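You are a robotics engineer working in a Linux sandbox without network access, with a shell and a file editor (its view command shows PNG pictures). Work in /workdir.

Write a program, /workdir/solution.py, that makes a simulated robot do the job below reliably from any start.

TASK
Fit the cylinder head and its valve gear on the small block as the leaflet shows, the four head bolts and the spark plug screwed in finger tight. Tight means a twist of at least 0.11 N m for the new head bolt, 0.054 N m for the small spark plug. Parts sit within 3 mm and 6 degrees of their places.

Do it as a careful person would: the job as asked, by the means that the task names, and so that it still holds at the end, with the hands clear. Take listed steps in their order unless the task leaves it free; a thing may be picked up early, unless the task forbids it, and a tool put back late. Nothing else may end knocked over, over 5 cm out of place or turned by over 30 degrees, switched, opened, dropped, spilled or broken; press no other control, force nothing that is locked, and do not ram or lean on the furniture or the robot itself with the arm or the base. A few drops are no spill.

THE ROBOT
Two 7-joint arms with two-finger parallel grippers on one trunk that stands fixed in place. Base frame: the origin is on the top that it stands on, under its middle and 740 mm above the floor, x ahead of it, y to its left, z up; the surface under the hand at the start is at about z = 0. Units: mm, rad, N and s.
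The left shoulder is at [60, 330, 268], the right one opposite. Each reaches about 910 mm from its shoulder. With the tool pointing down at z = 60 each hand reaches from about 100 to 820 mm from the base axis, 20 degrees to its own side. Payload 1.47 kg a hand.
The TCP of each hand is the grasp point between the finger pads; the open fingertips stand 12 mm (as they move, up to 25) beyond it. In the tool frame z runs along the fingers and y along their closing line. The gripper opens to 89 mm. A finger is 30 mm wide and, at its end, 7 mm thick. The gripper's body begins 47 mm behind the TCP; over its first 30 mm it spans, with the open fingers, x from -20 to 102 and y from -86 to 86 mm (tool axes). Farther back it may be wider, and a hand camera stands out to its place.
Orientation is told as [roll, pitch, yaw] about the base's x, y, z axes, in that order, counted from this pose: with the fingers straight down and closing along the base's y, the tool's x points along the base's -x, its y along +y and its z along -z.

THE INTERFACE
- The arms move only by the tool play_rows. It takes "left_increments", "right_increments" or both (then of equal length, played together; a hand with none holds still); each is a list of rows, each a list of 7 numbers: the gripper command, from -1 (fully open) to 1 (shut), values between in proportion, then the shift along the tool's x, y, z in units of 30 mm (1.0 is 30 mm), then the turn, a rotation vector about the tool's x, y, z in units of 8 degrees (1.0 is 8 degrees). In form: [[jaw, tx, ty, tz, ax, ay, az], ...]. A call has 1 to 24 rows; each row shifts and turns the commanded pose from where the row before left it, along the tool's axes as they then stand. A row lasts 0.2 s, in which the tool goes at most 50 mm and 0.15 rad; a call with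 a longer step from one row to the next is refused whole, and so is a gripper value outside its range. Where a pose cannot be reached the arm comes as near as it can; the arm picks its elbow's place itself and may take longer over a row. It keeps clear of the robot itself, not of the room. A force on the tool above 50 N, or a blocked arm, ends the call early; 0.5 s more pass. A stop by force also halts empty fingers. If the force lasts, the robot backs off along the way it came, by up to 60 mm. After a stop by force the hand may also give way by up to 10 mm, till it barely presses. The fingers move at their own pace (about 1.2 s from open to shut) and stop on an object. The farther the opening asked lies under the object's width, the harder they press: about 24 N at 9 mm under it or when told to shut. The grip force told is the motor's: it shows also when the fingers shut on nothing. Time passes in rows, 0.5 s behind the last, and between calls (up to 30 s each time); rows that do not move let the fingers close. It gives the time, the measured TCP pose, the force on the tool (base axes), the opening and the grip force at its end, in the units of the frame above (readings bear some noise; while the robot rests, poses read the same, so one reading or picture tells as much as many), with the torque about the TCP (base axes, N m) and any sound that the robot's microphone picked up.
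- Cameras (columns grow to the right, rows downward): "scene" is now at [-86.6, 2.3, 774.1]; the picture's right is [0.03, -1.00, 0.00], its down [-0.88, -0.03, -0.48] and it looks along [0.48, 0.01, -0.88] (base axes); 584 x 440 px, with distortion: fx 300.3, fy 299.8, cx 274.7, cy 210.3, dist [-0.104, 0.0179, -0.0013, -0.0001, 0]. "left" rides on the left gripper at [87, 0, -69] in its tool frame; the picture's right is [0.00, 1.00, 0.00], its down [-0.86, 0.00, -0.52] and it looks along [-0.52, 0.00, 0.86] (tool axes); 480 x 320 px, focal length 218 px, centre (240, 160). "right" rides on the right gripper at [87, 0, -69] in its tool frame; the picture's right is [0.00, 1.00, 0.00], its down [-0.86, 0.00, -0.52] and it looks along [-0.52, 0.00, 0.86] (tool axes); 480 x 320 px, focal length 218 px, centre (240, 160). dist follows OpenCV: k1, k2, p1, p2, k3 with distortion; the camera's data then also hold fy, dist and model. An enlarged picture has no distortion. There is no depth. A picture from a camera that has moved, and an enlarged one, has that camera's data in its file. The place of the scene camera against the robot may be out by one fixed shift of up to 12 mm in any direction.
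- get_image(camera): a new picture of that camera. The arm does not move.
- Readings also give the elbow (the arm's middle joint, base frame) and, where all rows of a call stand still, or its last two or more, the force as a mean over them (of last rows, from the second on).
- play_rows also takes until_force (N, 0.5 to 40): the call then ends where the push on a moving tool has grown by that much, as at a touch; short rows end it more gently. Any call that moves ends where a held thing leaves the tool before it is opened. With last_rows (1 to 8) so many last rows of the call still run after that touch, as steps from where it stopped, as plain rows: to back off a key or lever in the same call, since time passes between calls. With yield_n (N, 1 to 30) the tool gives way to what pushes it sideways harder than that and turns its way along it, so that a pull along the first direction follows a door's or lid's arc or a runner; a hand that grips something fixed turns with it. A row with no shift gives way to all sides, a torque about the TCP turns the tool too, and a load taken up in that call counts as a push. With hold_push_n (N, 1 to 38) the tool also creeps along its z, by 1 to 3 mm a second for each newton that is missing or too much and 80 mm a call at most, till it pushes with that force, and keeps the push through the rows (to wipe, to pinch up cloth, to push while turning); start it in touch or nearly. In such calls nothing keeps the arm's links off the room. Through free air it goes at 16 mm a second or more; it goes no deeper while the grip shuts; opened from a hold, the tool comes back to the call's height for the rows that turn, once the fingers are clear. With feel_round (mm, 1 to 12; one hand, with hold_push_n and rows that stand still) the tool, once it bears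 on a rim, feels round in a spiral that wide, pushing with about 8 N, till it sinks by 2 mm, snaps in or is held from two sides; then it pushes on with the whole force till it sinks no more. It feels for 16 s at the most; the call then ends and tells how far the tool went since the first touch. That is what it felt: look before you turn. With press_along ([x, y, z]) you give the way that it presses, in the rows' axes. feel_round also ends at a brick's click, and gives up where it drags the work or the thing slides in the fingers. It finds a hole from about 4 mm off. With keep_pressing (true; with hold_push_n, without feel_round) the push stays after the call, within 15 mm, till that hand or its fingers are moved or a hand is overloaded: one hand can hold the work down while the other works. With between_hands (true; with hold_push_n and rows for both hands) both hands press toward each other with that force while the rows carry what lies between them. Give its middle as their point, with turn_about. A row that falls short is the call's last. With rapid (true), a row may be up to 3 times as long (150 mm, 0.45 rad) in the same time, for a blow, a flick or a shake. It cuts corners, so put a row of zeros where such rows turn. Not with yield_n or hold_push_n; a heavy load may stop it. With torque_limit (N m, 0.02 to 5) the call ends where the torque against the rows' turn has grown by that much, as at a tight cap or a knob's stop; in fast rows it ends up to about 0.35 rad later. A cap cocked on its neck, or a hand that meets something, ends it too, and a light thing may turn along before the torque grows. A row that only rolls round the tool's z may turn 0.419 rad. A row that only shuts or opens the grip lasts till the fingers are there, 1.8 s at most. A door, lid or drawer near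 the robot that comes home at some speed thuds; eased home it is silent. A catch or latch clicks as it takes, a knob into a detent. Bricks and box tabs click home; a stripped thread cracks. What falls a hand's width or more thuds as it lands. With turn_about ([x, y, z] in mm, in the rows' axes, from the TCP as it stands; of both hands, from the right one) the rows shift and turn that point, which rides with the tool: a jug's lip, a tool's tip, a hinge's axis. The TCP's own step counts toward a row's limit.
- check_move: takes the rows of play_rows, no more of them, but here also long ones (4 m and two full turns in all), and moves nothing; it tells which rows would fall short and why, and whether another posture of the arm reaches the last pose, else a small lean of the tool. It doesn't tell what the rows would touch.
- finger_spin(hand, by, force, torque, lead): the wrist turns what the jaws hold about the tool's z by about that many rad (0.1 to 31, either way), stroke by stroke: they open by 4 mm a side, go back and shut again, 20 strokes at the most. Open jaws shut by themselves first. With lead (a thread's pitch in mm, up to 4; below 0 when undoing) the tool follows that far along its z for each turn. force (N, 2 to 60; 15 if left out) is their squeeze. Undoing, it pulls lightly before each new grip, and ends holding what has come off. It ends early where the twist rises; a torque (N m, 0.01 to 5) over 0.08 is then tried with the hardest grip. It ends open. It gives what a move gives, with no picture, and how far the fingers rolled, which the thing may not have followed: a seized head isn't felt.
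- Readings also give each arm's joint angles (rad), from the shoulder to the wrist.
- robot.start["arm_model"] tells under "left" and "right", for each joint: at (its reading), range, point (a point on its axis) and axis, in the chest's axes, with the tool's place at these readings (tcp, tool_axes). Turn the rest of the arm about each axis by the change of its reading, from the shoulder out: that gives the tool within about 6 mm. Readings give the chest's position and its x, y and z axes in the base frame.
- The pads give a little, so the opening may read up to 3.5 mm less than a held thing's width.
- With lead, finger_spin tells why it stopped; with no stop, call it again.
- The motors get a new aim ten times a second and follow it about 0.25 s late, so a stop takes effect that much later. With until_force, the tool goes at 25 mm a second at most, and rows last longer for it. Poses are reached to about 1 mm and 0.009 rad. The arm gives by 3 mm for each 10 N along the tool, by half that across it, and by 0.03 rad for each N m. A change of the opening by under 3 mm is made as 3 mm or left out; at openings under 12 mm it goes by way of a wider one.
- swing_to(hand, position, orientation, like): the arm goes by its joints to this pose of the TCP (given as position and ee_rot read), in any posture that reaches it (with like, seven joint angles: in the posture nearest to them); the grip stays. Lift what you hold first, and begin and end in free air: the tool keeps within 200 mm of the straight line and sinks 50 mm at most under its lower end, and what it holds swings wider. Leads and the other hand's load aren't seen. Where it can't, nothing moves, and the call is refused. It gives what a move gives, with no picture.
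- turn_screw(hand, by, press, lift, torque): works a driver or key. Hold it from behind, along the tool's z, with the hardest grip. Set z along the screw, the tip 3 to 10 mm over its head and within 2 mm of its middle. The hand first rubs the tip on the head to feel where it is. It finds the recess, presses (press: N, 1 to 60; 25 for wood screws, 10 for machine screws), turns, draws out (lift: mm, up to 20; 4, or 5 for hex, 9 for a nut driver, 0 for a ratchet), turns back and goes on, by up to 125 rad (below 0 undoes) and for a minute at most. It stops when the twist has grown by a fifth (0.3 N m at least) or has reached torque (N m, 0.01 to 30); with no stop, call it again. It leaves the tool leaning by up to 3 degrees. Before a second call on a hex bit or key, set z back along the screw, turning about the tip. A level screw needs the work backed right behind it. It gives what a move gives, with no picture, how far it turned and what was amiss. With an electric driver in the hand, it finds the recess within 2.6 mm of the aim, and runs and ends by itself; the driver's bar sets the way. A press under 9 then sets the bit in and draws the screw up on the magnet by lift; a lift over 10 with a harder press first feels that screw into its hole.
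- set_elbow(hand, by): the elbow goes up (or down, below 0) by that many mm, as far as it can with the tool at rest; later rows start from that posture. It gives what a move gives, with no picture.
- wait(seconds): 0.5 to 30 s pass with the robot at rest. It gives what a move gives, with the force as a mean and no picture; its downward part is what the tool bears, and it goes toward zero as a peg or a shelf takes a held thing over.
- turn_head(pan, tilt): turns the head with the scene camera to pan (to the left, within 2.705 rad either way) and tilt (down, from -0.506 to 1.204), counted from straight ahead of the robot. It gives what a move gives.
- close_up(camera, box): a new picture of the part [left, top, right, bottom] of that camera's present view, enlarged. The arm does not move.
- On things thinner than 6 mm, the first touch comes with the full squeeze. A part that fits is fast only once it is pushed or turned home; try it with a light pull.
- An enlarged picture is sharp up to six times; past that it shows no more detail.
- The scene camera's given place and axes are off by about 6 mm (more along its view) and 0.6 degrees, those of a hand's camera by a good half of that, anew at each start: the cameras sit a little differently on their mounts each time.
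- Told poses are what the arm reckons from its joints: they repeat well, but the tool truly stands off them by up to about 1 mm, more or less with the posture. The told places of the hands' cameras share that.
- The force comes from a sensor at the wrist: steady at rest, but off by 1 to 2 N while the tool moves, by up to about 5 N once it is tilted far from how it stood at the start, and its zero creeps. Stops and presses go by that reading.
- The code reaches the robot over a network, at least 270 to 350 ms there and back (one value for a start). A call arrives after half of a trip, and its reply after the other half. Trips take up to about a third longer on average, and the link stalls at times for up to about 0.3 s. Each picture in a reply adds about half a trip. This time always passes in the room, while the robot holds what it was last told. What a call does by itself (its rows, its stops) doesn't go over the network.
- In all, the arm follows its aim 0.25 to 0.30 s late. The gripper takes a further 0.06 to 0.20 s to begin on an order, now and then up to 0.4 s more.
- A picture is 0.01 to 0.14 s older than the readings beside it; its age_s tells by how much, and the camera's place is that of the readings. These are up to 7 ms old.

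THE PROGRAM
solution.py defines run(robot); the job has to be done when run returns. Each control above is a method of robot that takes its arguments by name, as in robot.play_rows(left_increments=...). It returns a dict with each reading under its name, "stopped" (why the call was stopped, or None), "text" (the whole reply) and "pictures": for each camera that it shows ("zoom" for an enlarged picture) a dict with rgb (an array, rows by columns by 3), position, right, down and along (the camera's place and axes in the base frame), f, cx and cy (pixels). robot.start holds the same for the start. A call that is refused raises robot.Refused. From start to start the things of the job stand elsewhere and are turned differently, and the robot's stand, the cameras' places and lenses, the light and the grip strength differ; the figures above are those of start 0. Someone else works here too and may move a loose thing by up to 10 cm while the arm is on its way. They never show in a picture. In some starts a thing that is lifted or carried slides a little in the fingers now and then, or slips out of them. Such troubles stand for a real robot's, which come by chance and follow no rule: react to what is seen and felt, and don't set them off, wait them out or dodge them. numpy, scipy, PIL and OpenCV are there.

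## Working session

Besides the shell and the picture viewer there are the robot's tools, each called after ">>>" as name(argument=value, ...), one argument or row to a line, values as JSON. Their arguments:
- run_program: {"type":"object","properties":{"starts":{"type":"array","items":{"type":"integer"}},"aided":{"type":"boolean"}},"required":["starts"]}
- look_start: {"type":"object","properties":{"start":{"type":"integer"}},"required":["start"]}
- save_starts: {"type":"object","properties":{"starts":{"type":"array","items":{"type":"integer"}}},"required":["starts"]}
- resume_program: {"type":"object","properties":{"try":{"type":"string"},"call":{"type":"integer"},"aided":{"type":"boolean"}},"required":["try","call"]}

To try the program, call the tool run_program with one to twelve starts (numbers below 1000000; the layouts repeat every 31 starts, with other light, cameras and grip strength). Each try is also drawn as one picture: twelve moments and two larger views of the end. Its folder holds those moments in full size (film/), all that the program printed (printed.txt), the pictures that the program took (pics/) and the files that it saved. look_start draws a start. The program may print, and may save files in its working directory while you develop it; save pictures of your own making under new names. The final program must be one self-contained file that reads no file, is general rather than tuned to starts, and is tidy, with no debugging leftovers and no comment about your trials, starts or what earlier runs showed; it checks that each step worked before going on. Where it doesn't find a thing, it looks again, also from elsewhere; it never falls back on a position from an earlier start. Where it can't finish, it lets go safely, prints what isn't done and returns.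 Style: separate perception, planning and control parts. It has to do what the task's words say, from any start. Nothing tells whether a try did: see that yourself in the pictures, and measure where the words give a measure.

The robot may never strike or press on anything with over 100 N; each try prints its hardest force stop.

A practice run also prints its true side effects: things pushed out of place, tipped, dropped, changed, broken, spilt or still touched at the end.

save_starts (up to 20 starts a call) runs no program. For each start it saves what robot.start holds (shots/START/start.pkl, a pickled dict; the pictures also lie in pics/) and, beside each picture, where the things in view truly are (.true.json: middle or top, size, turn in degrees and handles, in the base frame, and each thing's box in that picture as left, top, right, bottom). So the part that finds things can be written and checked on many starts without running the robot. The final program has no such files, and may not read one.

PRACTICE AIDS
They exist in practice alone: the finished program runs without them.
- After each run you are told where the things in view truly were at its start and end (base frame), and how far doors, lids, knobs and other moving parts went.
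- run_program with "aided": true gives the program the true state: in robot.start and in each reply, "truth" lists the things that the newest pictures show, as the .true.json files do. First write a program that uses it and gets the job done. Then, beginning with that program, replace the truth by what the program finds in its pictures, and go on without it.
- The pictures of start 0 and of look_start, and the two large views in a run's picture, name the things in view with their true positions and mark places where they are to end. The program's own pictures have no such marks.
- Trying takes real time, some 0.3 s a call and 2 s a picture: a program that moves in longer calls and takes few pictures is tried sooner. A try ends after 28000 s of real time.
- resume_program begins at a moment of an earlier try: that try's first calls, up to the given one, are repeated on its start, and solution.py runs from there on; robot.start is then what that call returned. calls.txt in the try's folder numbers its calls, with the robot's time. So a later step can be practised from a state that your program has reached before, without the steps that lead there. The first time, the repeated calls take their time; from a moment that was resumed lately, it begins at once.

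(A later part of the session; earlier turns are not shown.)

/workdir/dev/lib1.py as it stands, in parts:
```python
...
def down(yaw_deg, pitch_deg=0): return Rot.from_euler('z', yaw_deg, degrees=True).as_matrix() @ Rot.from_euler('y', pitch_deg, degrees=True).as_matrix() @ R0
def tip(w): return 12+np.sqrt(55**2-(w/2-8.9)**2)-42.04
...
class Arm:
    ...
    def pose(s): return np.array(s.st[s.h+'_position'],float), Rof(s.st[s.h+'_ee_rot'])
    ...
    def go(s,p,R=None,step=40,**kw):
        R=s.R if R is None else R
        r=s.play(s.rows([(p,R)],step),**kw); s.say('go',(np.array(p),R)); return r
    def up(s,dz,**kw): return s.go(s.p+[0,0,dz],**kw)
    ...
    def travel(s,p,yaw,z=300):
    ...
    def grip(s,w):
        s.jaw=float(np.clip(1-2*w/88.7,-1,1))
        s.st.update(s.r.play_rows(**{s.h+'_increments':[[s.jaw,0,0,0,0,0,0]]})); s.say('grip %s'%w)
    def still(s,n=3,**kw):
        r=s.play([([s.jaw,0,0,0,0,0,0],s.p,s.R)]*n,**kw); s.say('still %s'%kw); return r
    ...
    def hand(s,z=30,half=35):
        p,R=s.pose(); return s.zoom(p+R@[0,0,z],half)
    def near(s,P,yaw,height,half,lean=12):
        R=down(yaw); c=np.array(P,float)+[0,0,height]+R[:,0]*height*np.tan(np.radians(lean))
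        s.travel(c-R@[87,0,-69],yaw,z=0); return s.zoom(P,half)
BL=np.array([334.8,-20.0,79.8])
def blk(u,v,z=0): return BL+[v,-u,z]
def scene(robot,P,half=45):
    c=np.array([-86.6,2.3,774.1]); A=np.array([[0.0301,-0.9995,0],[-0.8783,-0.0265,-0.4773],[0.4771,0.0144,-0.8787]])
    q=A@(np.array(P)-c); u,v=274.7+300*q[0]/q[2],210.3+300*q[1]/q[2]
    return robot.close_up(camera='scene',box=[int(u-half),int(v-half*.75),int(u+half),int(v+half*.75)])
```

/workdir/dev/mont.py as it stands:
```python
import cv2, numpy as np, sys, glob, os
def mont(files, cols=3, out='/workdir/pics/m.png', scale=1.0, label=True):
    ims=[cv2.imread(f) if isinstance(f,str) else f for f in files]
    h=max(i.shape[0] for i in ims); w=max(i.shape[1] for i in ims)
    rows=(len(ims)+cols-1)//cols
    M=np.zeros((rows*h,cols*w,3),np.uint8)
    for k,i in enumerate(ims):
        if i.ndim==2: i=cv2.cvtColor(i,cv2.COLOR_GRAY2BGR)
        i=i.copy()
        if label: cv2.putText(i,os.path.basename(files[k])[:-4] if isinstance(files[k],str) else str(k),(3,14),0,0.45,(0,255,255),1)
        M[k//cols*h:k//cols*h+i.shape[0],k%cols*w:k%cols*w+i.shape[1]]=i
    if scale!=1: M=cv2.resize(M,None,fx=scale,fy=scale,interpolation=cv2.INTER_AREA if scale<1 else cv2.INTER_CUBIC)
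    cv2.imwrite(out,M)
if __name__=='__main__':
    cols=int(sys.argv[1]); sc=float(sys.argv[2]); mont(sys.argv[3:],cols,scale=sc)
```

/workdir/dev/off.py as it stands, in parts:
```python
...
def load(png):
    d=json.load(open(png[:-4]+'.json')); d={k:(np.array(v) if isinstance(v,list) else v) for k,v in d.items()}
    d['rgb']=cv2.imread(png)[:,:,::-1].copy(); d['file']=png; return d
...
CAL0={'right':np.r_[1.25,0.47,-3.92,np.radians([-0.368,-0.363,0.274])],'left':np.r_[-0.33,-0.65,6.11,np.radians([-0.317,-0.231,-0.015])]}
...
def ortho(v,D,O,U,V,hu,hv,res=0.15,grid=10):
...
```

View /workdir/pics/m.png

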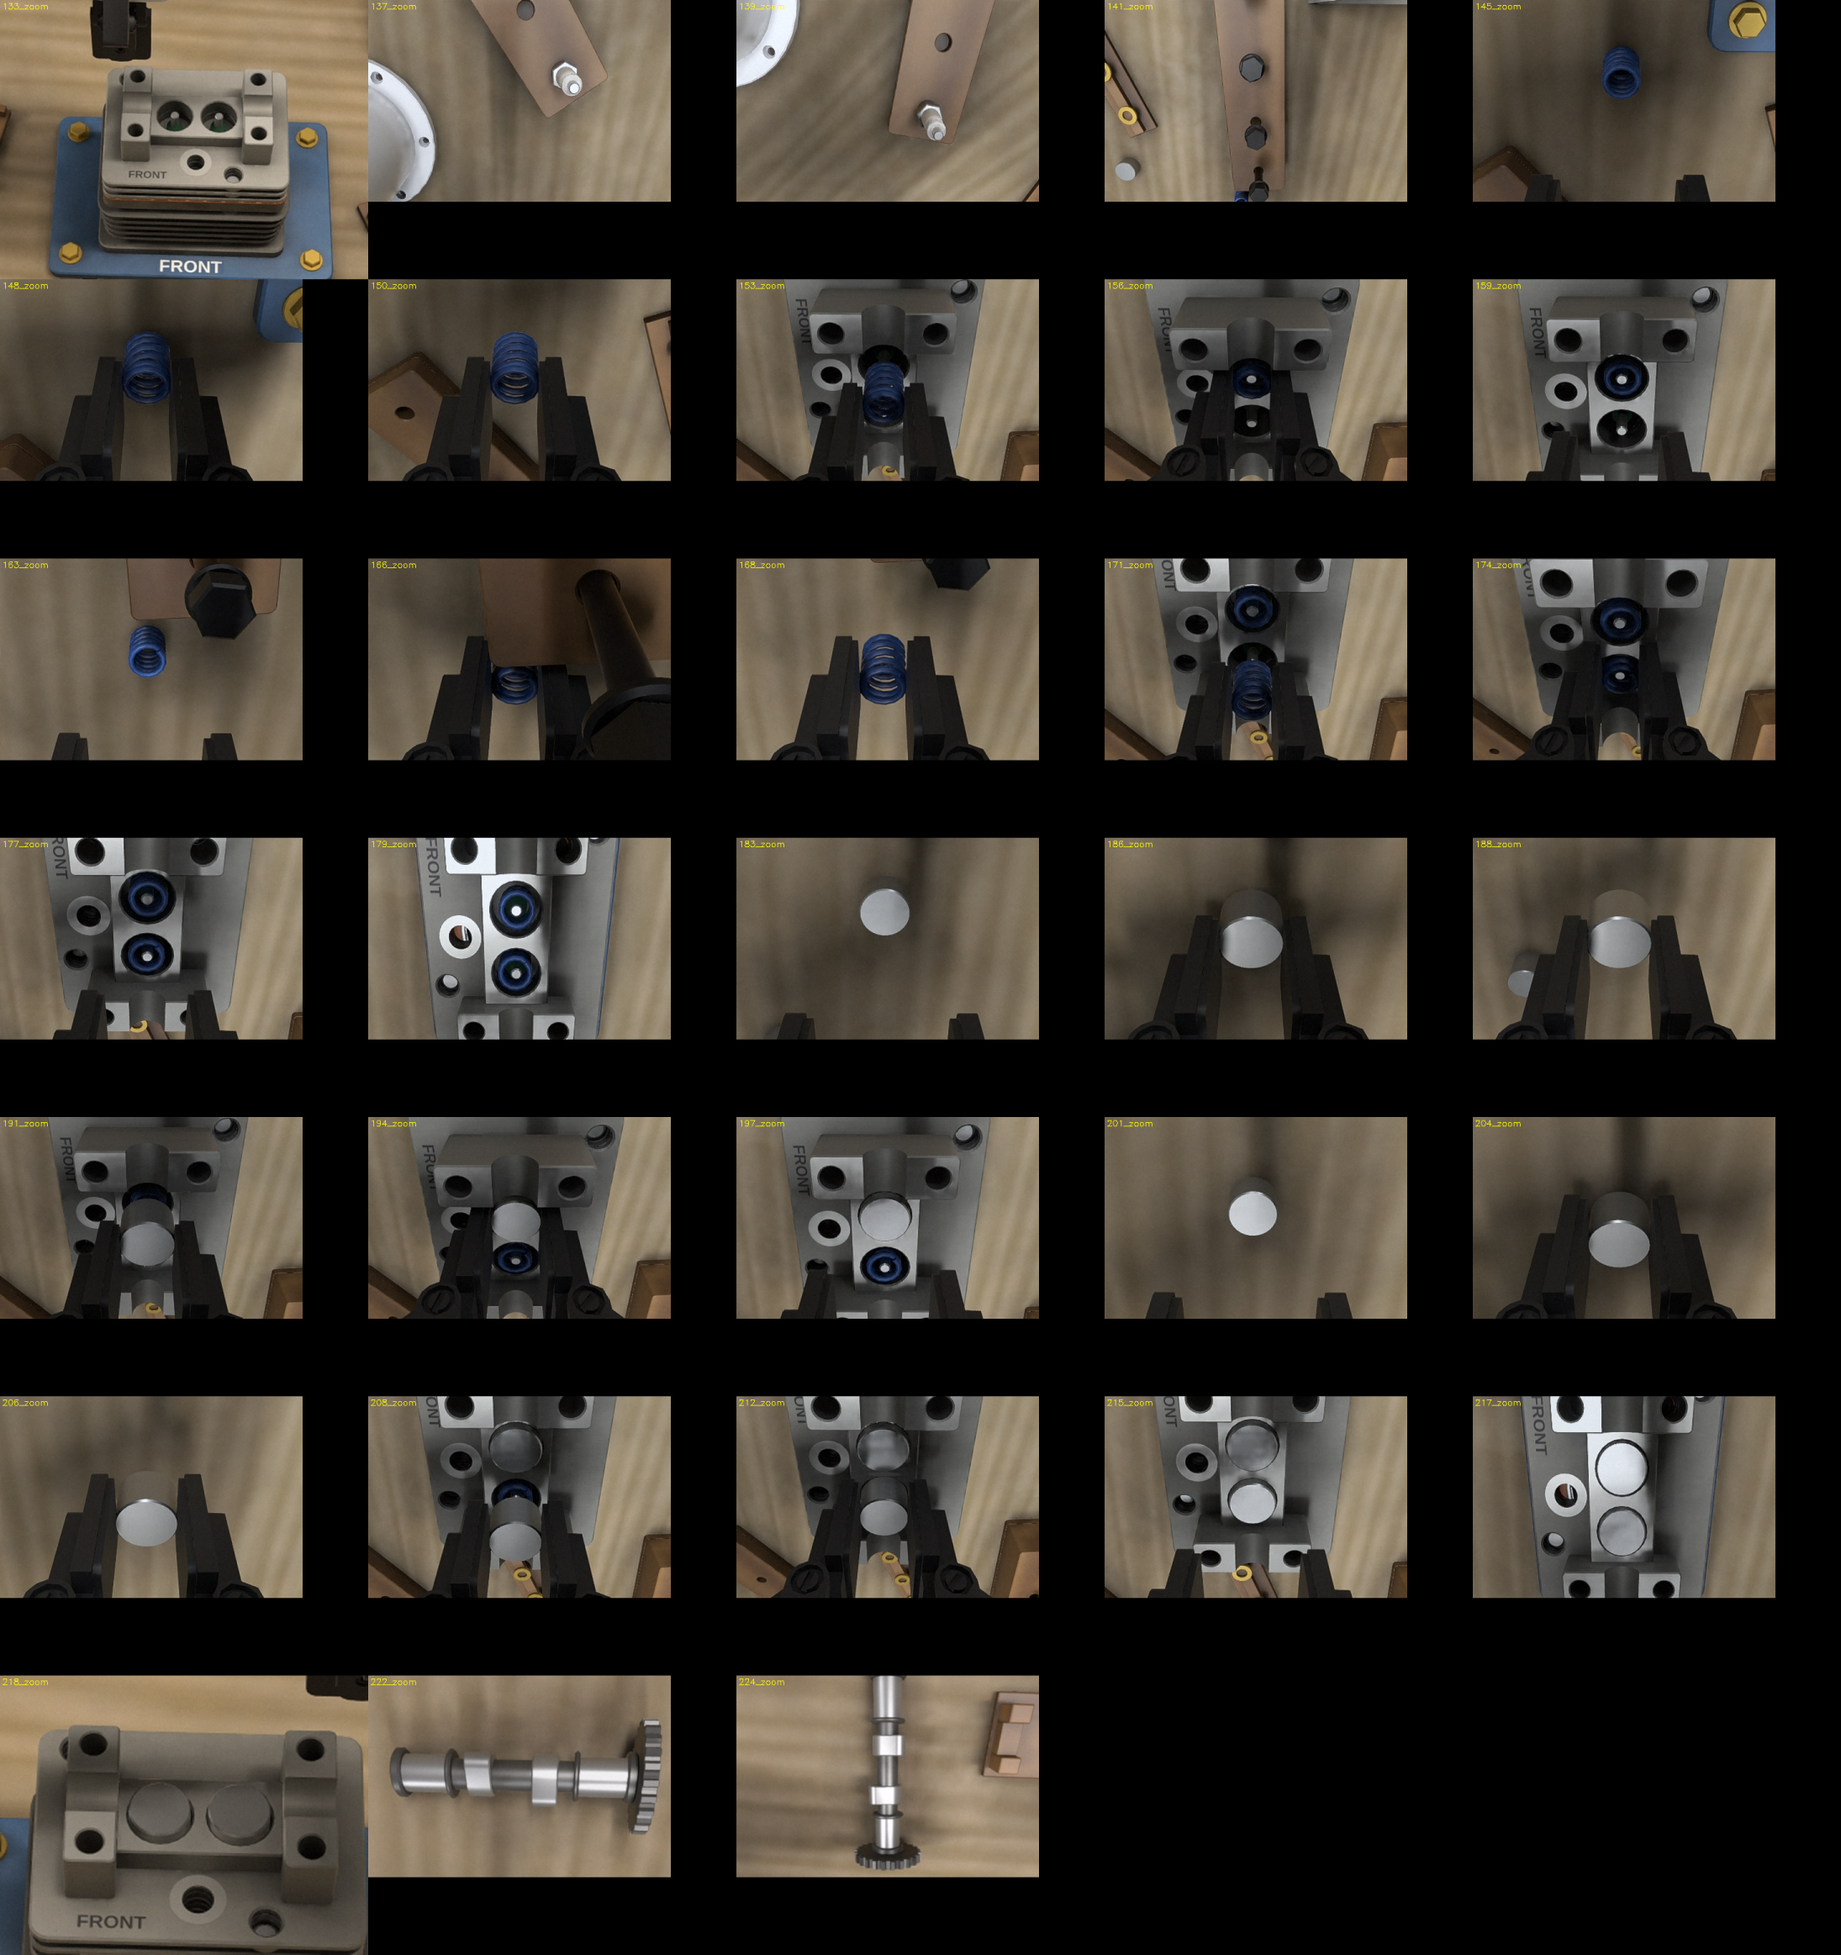

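```bash
cd /workdir; grep -l "0.1/8" runs/*/solution.py; for d in runs/007_start0; do cat $d/printed.txt | cut -c1-150 | head -90; done; cat dev/e4.py | head -40
```

```text
runs/007_start0/solution.py
0 0.1 (array([ 0. ,  0. , -0.1]), array([0., 0., 0.])) [365.4, -207.0, 227.8] 6.0
0 -0.1 (array([ 0.2, -0.2, -0.1]), array([0., 0., 0.])) [363.6, -207.2, 227.8] 10.9
0 0.3 (array([ 0.4,  0. , -0.1]), array([0., 0., 0.])) [369.8, -207.0, 227.8] 15.8
0 -0.3 (array([ 0. , -0.6,  0.3]), array([-2.,  0.,  0.])) [363.4, -207.6, 228.2] 20.7
0 0.5 (array([-0.3,  0.4,  0.2]), array([0., 0., 0.])) [373.1, -206.6, 228.1] 25.5
0 -0.5 (array([ 0. , -0.4, -0.3]), array([-0., -2.,  0.])) [363.4, -207.4, 227.6] 30.4
0 0.8 (array([ 0.3, -0.1, -0.2]), array([-2.,  0.,  0.])) [379.7, -207.1, 227.7] 35.3
0 -0.8 (array([ 0.2, -0.1,  0.1]), array([-2.,  0.,  0.])) [363.6, -207.1, 228.0] 40.1
0 1.0 (array([-0.5,  0.5, -0.5]), array([0., 0., 0.])) [382.9, -206.5, 227.4] 45.0
0 -1.0 (array([ 0.2, -0.3,  0. ]), array([-2., -2., -0.])) [363.6, -207.3, 227.9] 49.9
0 1.5 (array([-0.3, -0.2,  0.3]), array([0., 0., 0.])) [393.1, -207.2, 228.2] 54.8
0 -1.5 (array([-0.2, -0.2, -0.2]), array([-2.,  0.,  0.])) [363.2, -207.2, 227.7] 59.7
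0 2.5 (array([0.1, 0.4, 0.5]), array([-2.,  0.,  0.])) [413.5, -206.6, 228.4] 64.5
0 -2.5 (array([ 0.3, -0.2, -0.1]), array([-2.,  0.,  0.])) [363.7, -207.2, 227.8] 69.5
1 0.1 (array([ 0.5, -0.1,  0. ]), array([0., 0., 0.])) [363.9, -205.1, 227.9] 74.4
1 -0.1 (array([ 0.5, -0.2, -0.4]), array([0., 0., 0.])) [363.9, -207.2, 227.5] 79.3
1 0.3 (array([ 0.3,  0.2, -0.1]), array([-2., -2., -0.])) [363.7, -200.8, 227.8] 84.2
1 -0.3 (array([ 0.4, -0.1,  0.4]), array([-2.,  0.,  0.])) [363.8, -207.1, 228.3] 89.0
1 0.5 (array([ 0.1, -0.4, -0.2]), array([0., 0., 0.])) [363.5, -197.4, 227.7] 93.9
1 -0.5 (array([ 0.4, -0.1, -0.2]), array([0., 0., 0.])) [363.8, -207.1, 227.7] 98.8
1 0.8 (array([-0.3, -0.3,  0.1]), array([-2., -2., -0.])) [363.1, -191.3, 228.0] 103.6
1 -0.8 (array([ 0.5,  0. , -0.5]), array([0., 0., 0.])) [363.9, -207.0, 227.4] 108.5
1 1.0 (array([-0.1,  0.5, -0.4]), array([-2., -2.,  2.])) [363.3, -186.5, 227.5] 113.3
1 -1.0 (array([-0.1, -0.5, -0.3]), array([0., 0., 0.])) [363.3, -207.5, 227.6] 118.2
1 1.5 (array([-0.3, -0.3, -0.3]), array([0., 0., 0.])) [363.1, -177.3, 227.6] 123.1
1 -1.5 (array([ 0.1,  0.2, -0.2]), array([0., 0., 0.])) [363.5, -206.8, 227.7] 128.0
1 2.5 (array([ 0. , -0.1,  0. ]), array([-2.,  0.,  0.])) [363.4, -157.1, 227.9] 132.8
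1 -2.5 (array([ 0.3, -0.2, -0.3]), array([0., 0., 0.])) [363.7, -207.2, 227.6] 137.7
2 0.1 (array([ 0.2,  0. , -0.1]), array([-2.,  0.,  0.])) [363.6, -207.0, 229.8] 142.6
2 -0.1 (array([ 0.2,  0. , -0.2]), array([-2.,  0.,  0.])) [363.6, -207.0, 227.7] 147.4
2 0.3 (array([0.4, 0.1, 0.1]), array([-0., -2.,  0.])) [363.8, -206.9, 234.0] 152.3
2 -0.3 (array([ 0.2, -0.1,  0.3]), array([-2.,  0.,  0.])) [363.6, -207.1, 228.2] 157.3
2 0.5 (array([0.3, 0.2, 0.3]), array([0., 0., 0.])) [363.7, -206.8, 238.2] 162.1
2 -0.5 (array([ 0. , -0.5, -0.3]), array([-2.,  0.,  0.])) [363.4, -207.5, 227.6] 167.2
2 0.8 (array([ 0. , -0.2,  0.3]), array([-0., -2.,  0.])) [363.4, -207.2, 244.2] 172.0
2 -0.8 (array([-0.2, -0.1,  0.1]), array([-2.,  0.,  0.])) [363.2, -207.1, 228.0] 176.9
2 1.0 (array([0.1, 0. , 0.4]), array([-0., -2.,  0.])) [363.5, -207.0, 248.3] 181.8
2 -1.0 (array([ 0.2,  0.2, -0.4]), array([-2.,  0.,  0.])) [363.6, -206.8, 227.5] 186.7
2 1.5 (array([-0.1,  0.3, -0.3]), array([-0., -2.,  0.])) [363.3, -206.7, 257.6] 191.5
2 -1.5 (array([-0.3,  0.3, -0.4]), array([-2.,  0.,  0.])) [363.1, -206.7, 227.5] 196.4
2 2.5 (array([0.1, 0.1, 0.1]), array([-0., -2.,  2.])) [363.5, -206.9, 278.0] 201.2
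2 -2.5 (array([-0.4,  0.4,  0. ]), array([-2.,  0.,  0.])) [363.0, -206.6, 227.9] 206.1
[0.0, 0.0, -0.002] [363.0, -206.6, 227.8]
[0.0, 0.0, -0.002] [363.0, -206.6, 227.8]
[0.0, 0.0, -0.002] [363.0, -206.6, 227.8]
[0.0, 0.0, -0.01] [363.0, -206.6, 227.7]
[0.0, 0.0, -0.01] [363.0, -206.6, 227.7]
[0.0, 0.0, -0.01] [363.0, -206.6, 227.7]
[0.0, 0.0, -0.01] [363.0, -206.6, 227.7]
[0.0, 0.0, -0.01] [363.0, -206.6, 227.7]
[0.0, 0.0, -0.019] [363.0, -206.5, 227.7]
[0.0, 0.0, -0.019] [363.0, -206.6, 227.7]
[0.0, 0.0, -0.019] [363.0, -206.6, 227.7]
[0.0, 0.0, -0.019] [363.0, -206.6, 227.7]
[0.0, 0.0, -0.019] [363.0, -206.6, 227.7]
[0.0, 0.0, -0.028] [363.0, -206.5, 227.7]
[0.0, 0.0, -0.028] [363.0, -206.6, 227.7]
[0.0, 0.0, -0.028] [363.0, -206.6, 227.7]
[0.0, 0.0, -0.028] [363.0, -206.6, 227.7]
[0.0, 0.0, -0.028] [363.0, -206.6, 227.7]
[0.0, 0.0, -0.037] [363.0, -206.5, 227.6]
[0.0, 0.0, -0.037] [363.0, -206.6, 227.6]
[0.0, 0.0, -0.037] [363.0, -206.6, 227.6]
[0.0, 0.0, -0.037] [363.0, -206.6, 227.6]
[0.0, 0.0, -0.037] [363.0, -206.6, 227.6]
[0.0, 0.0, -0.045] [363.0, -206.5, 227.6]
[0.0, 0.0, -0.045] [363.0, -206.5, 227.6]
[0.0, 0.0, -0.045] [363.0, -206.5, 227.6]
[0.0, 0.0, -0.045] [363.0, -206.5, 227.6]
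[-0.011, -0.001, -0.045] [363.0, -206.4, 227.5]
[-0.009, -0.001, -0.045] [363.0, -206.4, 227.6]
[-0.009, -0.001, -0.045] [363.0, -206.4, 227.6]
[-0.009, -0.001, -0.045] [363.0, -206.4, 227.6]
[-0.009, -0.001, -0.045] [363.0, -206.4, 227.6]
[-0.02, -0.002, -0.046] [363.0, -206.3, 227.5]
[-0.017, -0.002, -0.045] [363.0, -206.3, 227.5]
[-0.017, -0.002, -0.045] [363.0, -206.3, 227.5]
[-0.017, -0.002, -0.045] [363.0, -206.3, 227.5]
[-0.017, -0.002, -0.045] [363.0, -206.3, 227.5]
[-0.027, -0.003, -0.044] [363.0, -206.2, 227.5]
[-0.027, -0.003, -0.044] [363.0, -206.2, 227.5]
[-0.026, -0.003, -0.045] [363.0, -206.2, 227.5]
def run(robot):
    a = A(robot)
    h='right'
    p,R=a.pose(h)
    rng=np.random.default_rng(0)
    def play(steps, **kw):
        nonlocal p
        rows=[[-1]+[float(x) for x in R.T@np.array(s)/30]+[0,0,0] for s in steps]
        a.last=robot.play_rows(right_increments=rows, **kw)
        p=p+np.sum(steps,axis=0)
        q,Q=a.pose(h)
        return (q-p).round(2), (1000*Rot.from_matrix(Q@R.T).as_rotvec()).round(0)
    play([[-20,10,-30]]*2)
    for mode in ('big','last3','last1.5','last2.3z','zero','slow','uf'):
        for i in range(8):
            d=rng.normal(size=3); d*=20/np.linalg.norm(d)
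            if i%2: d=-dp+rng.normal(size=3)
            dp=d
            u=d/np.linalg.norm(d)
            if mode=='big': e=play([d])
            if mode=='last3': e=play([d-3*u,3*u])
            if mode=='last1.5': e=play([d-1.5*u,1.5*u])
            if mode=='last2.3z': play([d+[0,0,2.3]]); e=play([[0,0,-2.3]])
            if mode=='zero': e=play([d,d*0,d*0,d*0])
            if mode=='slow': e=play([d/20]*20)
            if mode=='uf': e=play([d], until_force=10)
            print(mode, e, 'cmd', p.round(2), 'meas', a.last['right_position'])
```

```bash
cd /workdir; tail -3 runs/011_start0/calls.txt; cat >> dev/lib1.py <<'EOF'
def trim(a,p,R=None):
    R=a.R if R is None else R
    for i in range(3):
        q,Q=a.pose(); e=np.array(p)-q
        if np.abs(e).max()<0.6: break
        a.p=q+np.clip(a.p-q,-.5,.5); a.go(p,R)
def truth(st,*names):
    for t in st.get('truth',[]):
        if any(n in t['name'] for n in names): print('   T',t['name'],t['centre'],t['yaw'],t['tilt'])
EOF
cat > dev/e10.py <<'EOF'
def run(robot):
    st=dict(robot.start); a=Arm(robot,'left',st); r=Arm(robot,'right',st)
    t=np.radians(7.3); y=np.radians(2)
    X=np.array([np.cos(y)*np.cos(t),np.sin(y)*np.cos(t),-np.sin(t)]); Y=np.array([-np.sin(y),np.cos(y),0]); Zc=np.cross(X,Y)
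    S=np.array([312,454,17.])-52*X
    a.grip(20)
    R=down(92); R=Rot.from_rotvec(Y*t).as_matrix()@R
    a.travel(S+Zc*100,92); a.go(S+Zc*80,R); trim(a,S+Zc*80); a.hand(70,50)
    a.go(S+Zc*(12+tip(6)),until_force=5); a.hand(30,50); a.grip(0); a.hand(30,50); a.up(40); a.still(); a.hand(30,70)
    a.go(a.p+[0,0,30],down(92)); a.hand(30,70)
    # own x (2 deg) -> u (-90): yaw 92 -> 0
    g=blk(-55,0,2+46+12+tip(6))
    a.travel(g+[0,0,30],0); trim(a,g+[0,0,30]); a.hand(30,70); scene(robot,BL+[0,0,50],30)
    a.go(g,until_force=6); a.still(); a.hand(30,70); scene(robot,BL+[0,0,50],30)
    a.grip(16); a.up(40); a.near(BL+[0,0,50],90,200,60); robot.get_image(camera='scene'); 
    st.update(scene(robot,BL+[0,0,50],30)); truth(st,'camshaft')
    for P,yaw,u in (([494,225],-9,38),([411,307],-21,-38)):
        a.grip(68)
        a.travel([*P,100],yaw+180); trim(a,[*P,100]); a.hand(90,50)
        a.go([*P,3+tip(56)],until_force=5); a.grip(0); a.hand(25,50); a.up(40); a.hand(25,50)
        g=blk(u,0,2+46+3+tip(56))
        a.travel(g+[0,0,20],90); trim(a,g+[0,0,20]); a.hand(30,50)
        a.go(g,until_force=6); a.still(); a.hand(30,50); a.grip(66); a.up(50)
    st.update(a.near(BL+[0,0,60],90,200,60)); truth(st,'cap','camshaft')
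    a.travel([250,420,300],90)
    st.update(scene(robot,BL+[0,0,50],30)); truth(st,'cap','camshaft')
EOF
cat dev/lib1.py dev/e10.py > solution.py
```

```text
185 308.0 s close_up
186 311.8 s play_rows
187 312.2 s close_up
```

>>> resume_program(
  try="011_start0",
  call=187,
  aided=true,
)

```text
start 0: the program ran to its end; ended at 417 s after 68 calls; force stops 0; side effects: none; picture: runs/012_start0/film.png
truly, at the start (base frame, mm): head dowel middle [208.0, -68.0, 12.0], turned 165.0 degrees; head gasket middle [379.0, 169.0, 15.0], turned -101.0 degrees; small cylinder head middle [203.0, 218.0, 23.0], turned -145.0 degrees; valve spring middle [478.0, -379.0, 11.0], turned -134.0 degrees; bucket tappet middle [297.0, -427.0, 8.0], turned 126.0 degrees; valve spring middle [234.0, -126.0, 11.0], turned -9.0 degrees; bucket tappet middle [353.0, -342.0, 8.0], turned -39.0 degrees; short camshaft middle [312.0, 454.0, 17.0], turned 2.0 degrees; camshaft cap middle [494.0, 225.0, 7.0], turned -9.0 degrees; camshaft cap middle [411.0, 307.0, 7.0], turned -21.0 degrees; head washer middle [325.0, -164.0, 16.0], turned -69.0 degrees; head washer middle [340.0, -203.0, 16.0], turned -69.0 degrees; head washer middle [355.0, -242.0, 16.0], turned -69.0 degrees; head washer middle [369.0, -281.0, 16.0], turned -69.0 degrees; new head bolt middle [488.0, -184.0, 49.0], turned -86.0 degrees; new head bolt middle [491.0, -232.0, 49.0], turned -69.0 degrees
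truly, at the end (base frame, mm): head dowel middle [300.0, -44.0, 80.0], turned 169.0 degrees; head dowel middle [370.0, 25.0, 80.0], turned -152.0 degrees; head gasket middle [335.0, -20.0, 81.0], turned -90.0 degrees; small cylinder head middle [335.0, -20.0, 105.0], turned -90.0 degrees; bucket tappet middle [335.0, -35.0, 117.0], turned 129.0 degrees; bucket tappet middle [335.0, -6.0, 110.0], turned -39.0 degrees; short camshaft middle [335.0, -21.0, 135.0], turned -91.0 degrees; camshaft cap middle [334.0, -60.0, 147.0], turned -90.0 degrees; camshaft cap middle [334.0, 15.0, 144.0], turned -89.0 degrees; head washer middle [369.0, -281.0, 16.0], turned -69.0 degrees; new head bolt middle [488.0, -184.0, 49.0], turned -86.0 degrees; new head bolt middle [491.0, -232.0, 49.0], turned -69.0 degrees; new head bolt middle [494.0, -280.0, 49.0], turned -52.0 degrees; new head bolt middle [497.0, -328.0, 49.0], turned -35.0 degrees; small spark plug middle [221.0, -277.0, 43.0], turned -55.0 degrees; camshaft cradle middle [335.0, 345.0, 14.0], turned -90.0 degrees
 hand): the force on the tool changed by as much as w []
 377.9 l still {} [335.2 -58.4 171. ]  F [0.0, -1.6, 3.1] T [-0.01, 0.05, 0.03] w 56.1 23.5  []
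 379.9 l grip 66 [335.  -57.4 168.9]  F [0.1, 0.0, 0.3] T [0.0, 0.01, 0.02] w 66.3 0.0  []
 381.1 l go [335.1 -58.  218.8] err [-1.   1.1 -1.6] [ 0.5  0.2 -0. ] F [0.3, 0.2, 0.1] T [0.0, 0.03, 0.02] w 66.3 0.0  []
 382.2 l grip 68 [335.  -57.9 218.7]  F [0.4, -0.1, -0.1] T [0.04, 0.04, 0.02] w 66.3 0.0  []
 386.9 l travel [409.7 310.  101.1] err [-1.3  3.   1.1] [0.6 0.3 0.1] F [0.1, 0.1, -0.4] T [0.02, 0.01, 0.02] w 66.3 0.0  []
 388.0 l go [410.9 306.6 101.6] err [-0.1 -0.4  1.6] [ 0.6  0.1 -0. ] F [0.3, 0.0, 0.3] T [-0.01, 0.05, 0.02] w 66.3 0.1  []
 389.1 l go [410.8 306.6 100.2] err [-0.2 -0.4  0.2] [ 0.6  0.1 -0. ] F [0.3, -0.2, 0.0] T [0.03, 0.04, 0.02] w 66.3 0.1  []
 393.5 l go [410.3 307.4  24.1] err [-0.7  0.4 -0.4] [ 0.6  0.1 -0. ] F [0.4, -0.3, 0.1] T [0.04, 0.05, 0.03] w 66.3 0.1  []
 395.5 l grip 0 [410.4 307.5  24. ]  F [0.1, -0.2, 0.2] T [0.04, 0.03, 0.04] w 56.1 23.6  []
 397.1 l go [410.5 307.1  64.5] err [-0.5  0.1 -0. ] [ 0.6  0.1 -0. ] F [0.3, -0.4, -0.5] T [0.07, 0.03, 0.02] w 56.1 23.5  []
 402.0 l travel [333.9  17.  169.4] err [-0.9 -1.  -2.9] [ 0.4 -0.1 -0.1] F [-0.2, 0.2, -0.3] T [-0.01, -0.02, 0.02] w 56.1 23.3  []
 403.1 l go [335.4  17.8 172.7] err [ 0.6 -0.2  0.4] [ 0.2 -0.1  0. ] F [0.1, -0.1, -0.3] T [0.01, 0.03, 0.01] w 56.1 23.9  []
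 405.3 l go [335.4  17.4 163.4] err [ 0.6 -0.6 11.1] [ 0.3 -0.1  0. ] F [0.2, 0.2, 1.4] T [0.0, 0.03, 0.03] w 56.1 23.3 stopped in row 1 (left hand): the force on the tool changed by as much as w []
 406.8 l still {} [334.9  17.3 163.8]  F [2.7, 0.3, 1.1] T [0.04, -0.02, 0.01] w 56.1 23.9  []
 408.8 l grip 66 [334.4  17.6 163.5]  F [0.3, 0.0, 0.0] T [0.0, 0.05, 0.03] w 66.3 0.0  []
 410.0 l go [334.5  17.3 213.4] err [-0.9 -0.1  0. ] [ 0.2  0.1 -0.1] F [-0.5, -0.2, -0.4] T [0.04, -0.04, 0.03] w 66.3 0.0  []
 411.7 l travel [334.3  24.6 271.3] err [-0.5  0.1  0.5] [0.2 0.1 0. ] F [0.4, 0.0, -0.3] T [0.01, 0.05, 0.03] w 66.3 0.1  []
   T short camshaft [335.0, -21.0, 135.0] -91.0 3
   T camshaft cap [334.0, -60.0, 147.0] -90.0 19
   T camshaft cap [334.0, 15.0, 144.0] -89.0 19
 416.6 l travel [250.6 419.6 301.4] err [ 0.6 -0.4  1.4] [0.2 0.1 0. ] F [0.3, 0.0, 0.0] T [0.02, 0.05, 0.04] w 66.3 0.1  []
   T short camshaft [335.0, -21.0, 135.0] -91.0 3
   T camshaft cap [334.0, -60.0, 147.0] -90.0 19
   T camshaft cap [334.0, 15.0, 144.0] -89.0 19
```

```bash
cd /workdir; cat runs/012_start0/printed.txt | cut -c1-220 | head -40; python3 dev/mont.py 5 0.75 runs/012_start0/pics/*_zoom.png
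```

```text
 313.8 l grip 20 [266.7 452.5 145.8]  F [0.2, -0.1, 0.0] T [0.02, 0.03, 0.02] w 20.1 0.1  []
 318.7 l travel [272.6 451.3 122.4] err [-0.6 -1.3 -0.4] [-0.1  0.1  0. ] F [0.1, -0.3, 0.3] T [0.05, 0.01, 0.02] w 20.1 0.0  []
 319.8 l go [269.6 452.5 103.2] err [-1.  -0.1  0.2] [-0.1  0.1  0.1] F [0.2, -0.1, 0.2] T [0.02, 0.02, 0.02] w 20.1 0.1  []
 320.9 l go [269.8 452.4 103.5] err [-0.8 -0.2  0.5] [-0.1  0.   0.1] F [0.2, 0.2, 0.0] T [-0.02, 0.03, 0.02] w 20.1 0.0  []
 321.9 l go [270.8 452.5 103.3] err [ 0.2 -0.1  0.3] [-0.1  0.   0.1] F [0.0, -0.1, 0.1] T [0.03, 0.0, 0.01] w 20.1 0.1  []
 325.1 l go [264.7 451.5  60.2] err [-0.4 -0.9  0.2] [-0.1  0.   0. ] F [0.4, -0.4, 0.1] T [0.06, 0.07, 0.01] w 20.1 0.0  []
 327.2 l grip 0 [264.9 451.4  60.3]  F [0.3, -0.1, 0.0] T [0.05, 0.05, 0.0] w 5.9 24.3  []
 329.0 l go [264.9 451.4 100. ] err [-0.2 -1.   0.1] [-0.1  0.1  0.1] F [-0.1, -0.3, -2.6] T [0.05, 0.08, 0.01] w 5.9 23.9  []
 330.5 l still {} [264.8 451.5  99.7]  F [-0.1, -0.3, -2.4] T [0.05, 0.08, 0.01] w 5.9 23.1  []
 332.1 l go [265.  452.  129.7] err [-0.1 -0.4 -0.2] [-0.   0.3 -0.1] F [0.1, 0.1, -2.6] T [-0.02, 0.11, 0.01] w 5.9 23.6  []
 337.6 l travel [334.7  34.7 194.1] err [-0.1 -0.3 -0.3] [ 0.1 -0.1 -0.1] F [0.3, 0.1, -2.2] T [0.1, 0.04, 0.02] w 5.9 23.7  []
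 340.8 l go [335.   34.2 172.7] err [ 0.2 -0.8  8.3] [-0.4  0.  -0.1] F [0.2, 0.0, -0.4] T [-0.02, 0.02, 0.01] w 5.9 23.1 stopped in row 1 (left hand): the force on the tool changed by as much as w []
 342.3 l still {} [334.9  34.1 172.7]  F [0.6, -0.3, -0.8] T [0.03, 0.05, 0.02] w 5.9 23.8  []
 344.5 l grip 16 [334.9  34.1 172.7]  F [0.1, -0.1, 0.2] T [0.03, 0.02, 0.01] w 16.1 0.1  []
 345.8 l go [334.3  34.3 212.2] err [-0.7  0.1 -0.5] [ 0.4 -0.1  0. ] F [-0.3, -0.5, -0.3] T [0.09, -0.02, 0.02] w 16.1 0.1  []
 349.7 l travel [335.   24.2 260.4] err [ 0.2 -0.3 -0.4] [0.6 0.1 0.2] F [-0.1, 0.0, 0.0] T [0.01, -0.02, 0.03] w 16.1 0.0  []
   T short camshaft [335.0, -19.0, 136.0] -90.0 4
   T camshaft cap [494.0, 225.0, 7.0] -9.0 0
   T camshaft cap [411.0, 307.0, 7.0] -21.0 0
 353.0 l grip 68 [335.1  24.2 260.4]  F [0.1, -0.1, 0.0] T [0.02, 0.0, 0.03] w 68.5 0.1  []
 357.3 l travel [493.1 225.7 100.2] err [-0.9  0.7  0.2] [0.6 0.3 0.3] F [-0.2, -0.5, 0.0] T [0.06, -0.01, 0.03] w 68.5 0.1  []
 358.4 l go [493.1 225.4 100.3] err [-0.9  0.4  0.3] [0.5 0.  0.2] F [0.0, 0.2, -0.1] T [-0.03, 0.0, 0.03] w 68.5 0.2  []
 359.5 l go [494.5 225.3 100.3] err [0.5 0.3 0.3] [0.5 0.  0.2] F [0.0, 0.5, -0.3] T [-0.05, 0.0, 0.04] w 68.5 0.2  []
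 364.0 l go [494.4 226.3  29. ] err [0.4 1.3 4.5] [ 0.5 -0.3  0.2] F [0.1, -0.4, -0.2] T [0.06, 0.04, 0.01] w 68.5 0.1 stopped in row 2 (left hand): the force on the tool changed by as much as w []
 366.3 l grip 0 [493.9 226.1  29.5]  F [-0.2, 0.1, 0.3] T [0.0, -0.01, 0.03] w 56.1 23.8  []
 367.9 l go [494.3 226.4  69. ] err [-0.1  0.1  0. ] [-0.1  0.3 -0. ] F [0.2, 0.1, -0.4] T [0.0, 0.03, 0.02] w 56.1 24.1  []
 373.3 l travel [334.  -58.  174.5] err [-0.8  0.   2.2] [-0.4  0.2  0. ] F [0.7, 0.1, 0.7] T [-0.04, 0.03, 0.02] w 56.1 23.7  []
 374.4 l go [334.7 -57.6 172.9] err [-0.1  0.4  0.6] [-0.4  0.3  0. ] F [0.2, 0.0, 0.1] T [0.0, 0.04, 0.03] w 56.1 23.4  []
 376.4 l go [336.1 -59.1 170.4] err [ 1.3 -1.1 18.1] [-0.6  0.2 -0.1] F [0.1, -0.7, 2.9] T [-0.01, 0.05, 0.02] w 56.1 23.9 stopped in row 1 (left hand): the force on the tool changed by as much as w []
 377.9 l still {} [335.2 -58.4 171. ]  F [0.0, -1.6, 3.1] T [-0.01, 0.05, 0.03] w 56.1 23.5  []
 379.9 l grip 66 [335.  -57.4 168.9]  F [0.1, 0.0, 0.3] T [0.0, 0.01, 0.02] w 66.3 0.0  []
 381.1 l go [335.1 -58.  218.8] err [-1.   1.1 -1.6] [ 0.5  0.2 -0. ] F [0.3, 0.2, 0.1] T [0.0, 0.03, 0.02] w 66.3 0.0  []
 382.2 l grip 68 [335.  -57.9 218.7]  F [0.4, -0.1, -0.1] T [0.04, 0.04, 0.02] w 66.3 0.0  []
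 386.9 l travel [409.7 310.  101.1] err [-1.3  3.   1.1] [0.6 0.3 0.1] F [0.1, 0.1, -0.4] T [0.02, 0.01, 0.02] w 66.3 0.0  []
 388.0 l go [410.9 306.6 101.6] err [-0.1 -0.4  1.6] [ 0.6  0.1 -0. ] F [0.3, 0.0, 0.3] T [-0.01, 0.05, 0.02] w 66.3 0.1  []
 389.1 l go [410.8 306.6 100.2] err [-0.2 -0.4  0.2] [ 0.6  0.1 -0. ] F [0.3, -0.2, 0.0] T [0.03, 0.04, 0.02] w 66.3 0.1  []
 393.5 l go [410.3 307.4  24.1] err [-0.7  0.4 -0.4] [ 0.6  0.1 -0. ] F [0.4, -0.3, 0.1] T [0.04, 0.05, 0.03] w 66.3 0.1  []
 395.5 l grip 0 [410.4 307.5  24. ]  F [0.1, -0.2, 0.2] T [0.04, 0.03, 0.04] w 56.1 23.6  []
 397.1 l go [410.5 307.1  64.5] err [-0.5  0.1 -0. ] [ 0.6  0.1 -0. ] F [0.3, -0.4, -0.5] T [0.07, 0.03, 0.02] w 56.1 23.5  []
 402.0 l travel [333.9  17.  169.4] err [-0.9 -1.  -2.9] [ 0.4 -0.1 -0.1] F [-0.2, 0.2, -0.3] T [-0.01, -0.02, 0.02] w 56.1 23.3  []
```

View /workdir/pics/m.png

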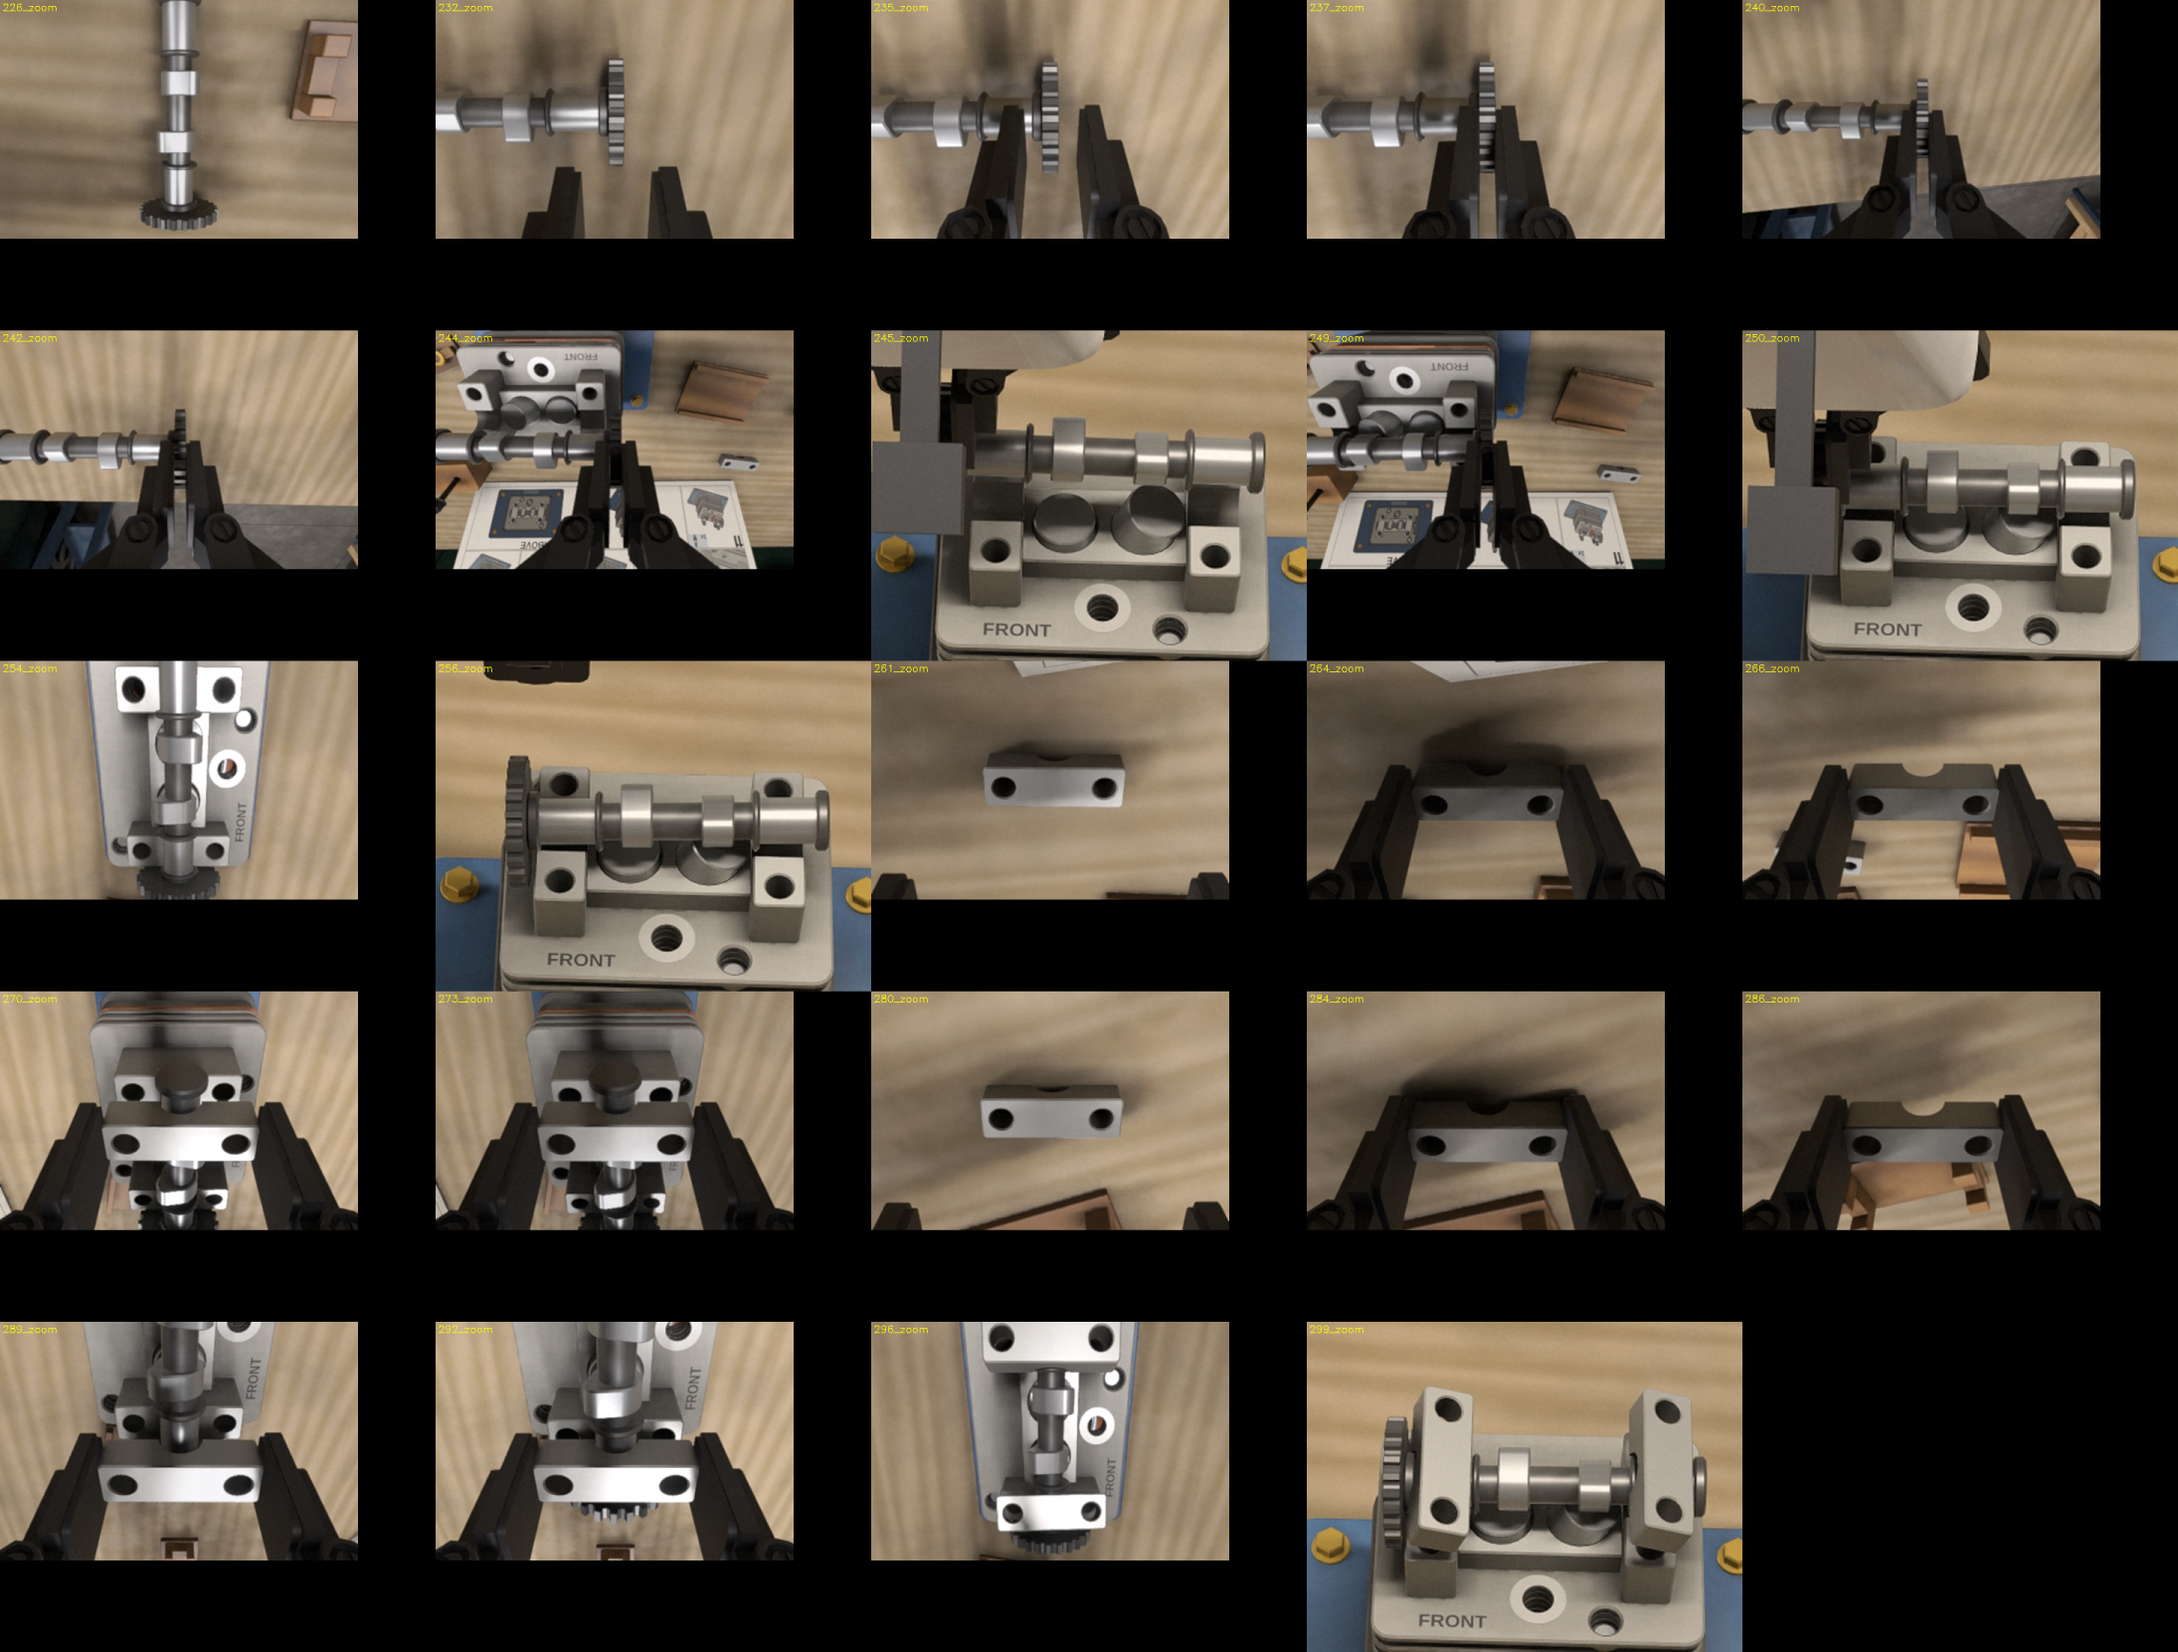

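```bash
cd /workdir; cat > dev/t3.py <<'EOF'
import sys; sys.path.insert(0,'/workdir/dev')
from off import *
from mont import mont
M=np.array([[0,1,0],[-0.856,0,-0.517],[-0.517,0,0.856]])
def toolview(f,z,D,h=25,res=0.1):
    v=load(f); v=dict(v,position=np.array([87,0,-69.]),right=M[0],down=M[1],along=M[2])
    return ortho(v,D,[0,0,z],[0,1,0],[1,0,0],h,h,res,5)
if __name__=='__main__':
    mont([toolview(f'/workdir/runs/011_start0/pics/{n}_zoom.png',19.9,CAL0['right']) for n in (186,188,191,204,206,208,212)],4)
EOF
python3 dev/t3.py; sed -n 155,182p runs/011_start0/calls.txt
```

```text
155 256.7 s close_up
156 262.2 s play_rows
157 262.5 s close_up
158 264.5 s play_rows
159 266.0 s play_rows
160 266.3 s close_up
161 267.9 s play_rows
162 269.1 s play_rows
163 269.5 s close_up
164 270.9 s play_rows
165 276.8 s play_rows
166 277.1 s close_up
167 281.4 s play_rows
168 283.1 s play_rows
169 283.4 s close_up
170 284.9 s play_rows
171 285.3 s close_up
172 291.1 s play_rows
173 291.5 s close_up
174 293.4 s play_rows
175 294.9 s play_rows
176 295.2 s close_up
177 296.9 s play_rows
178 298.1 s play_rows
179 298.5 s close_up
180 300.3 s play_rows
181 300.6 s close_up
182 301.1 s close_up
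```

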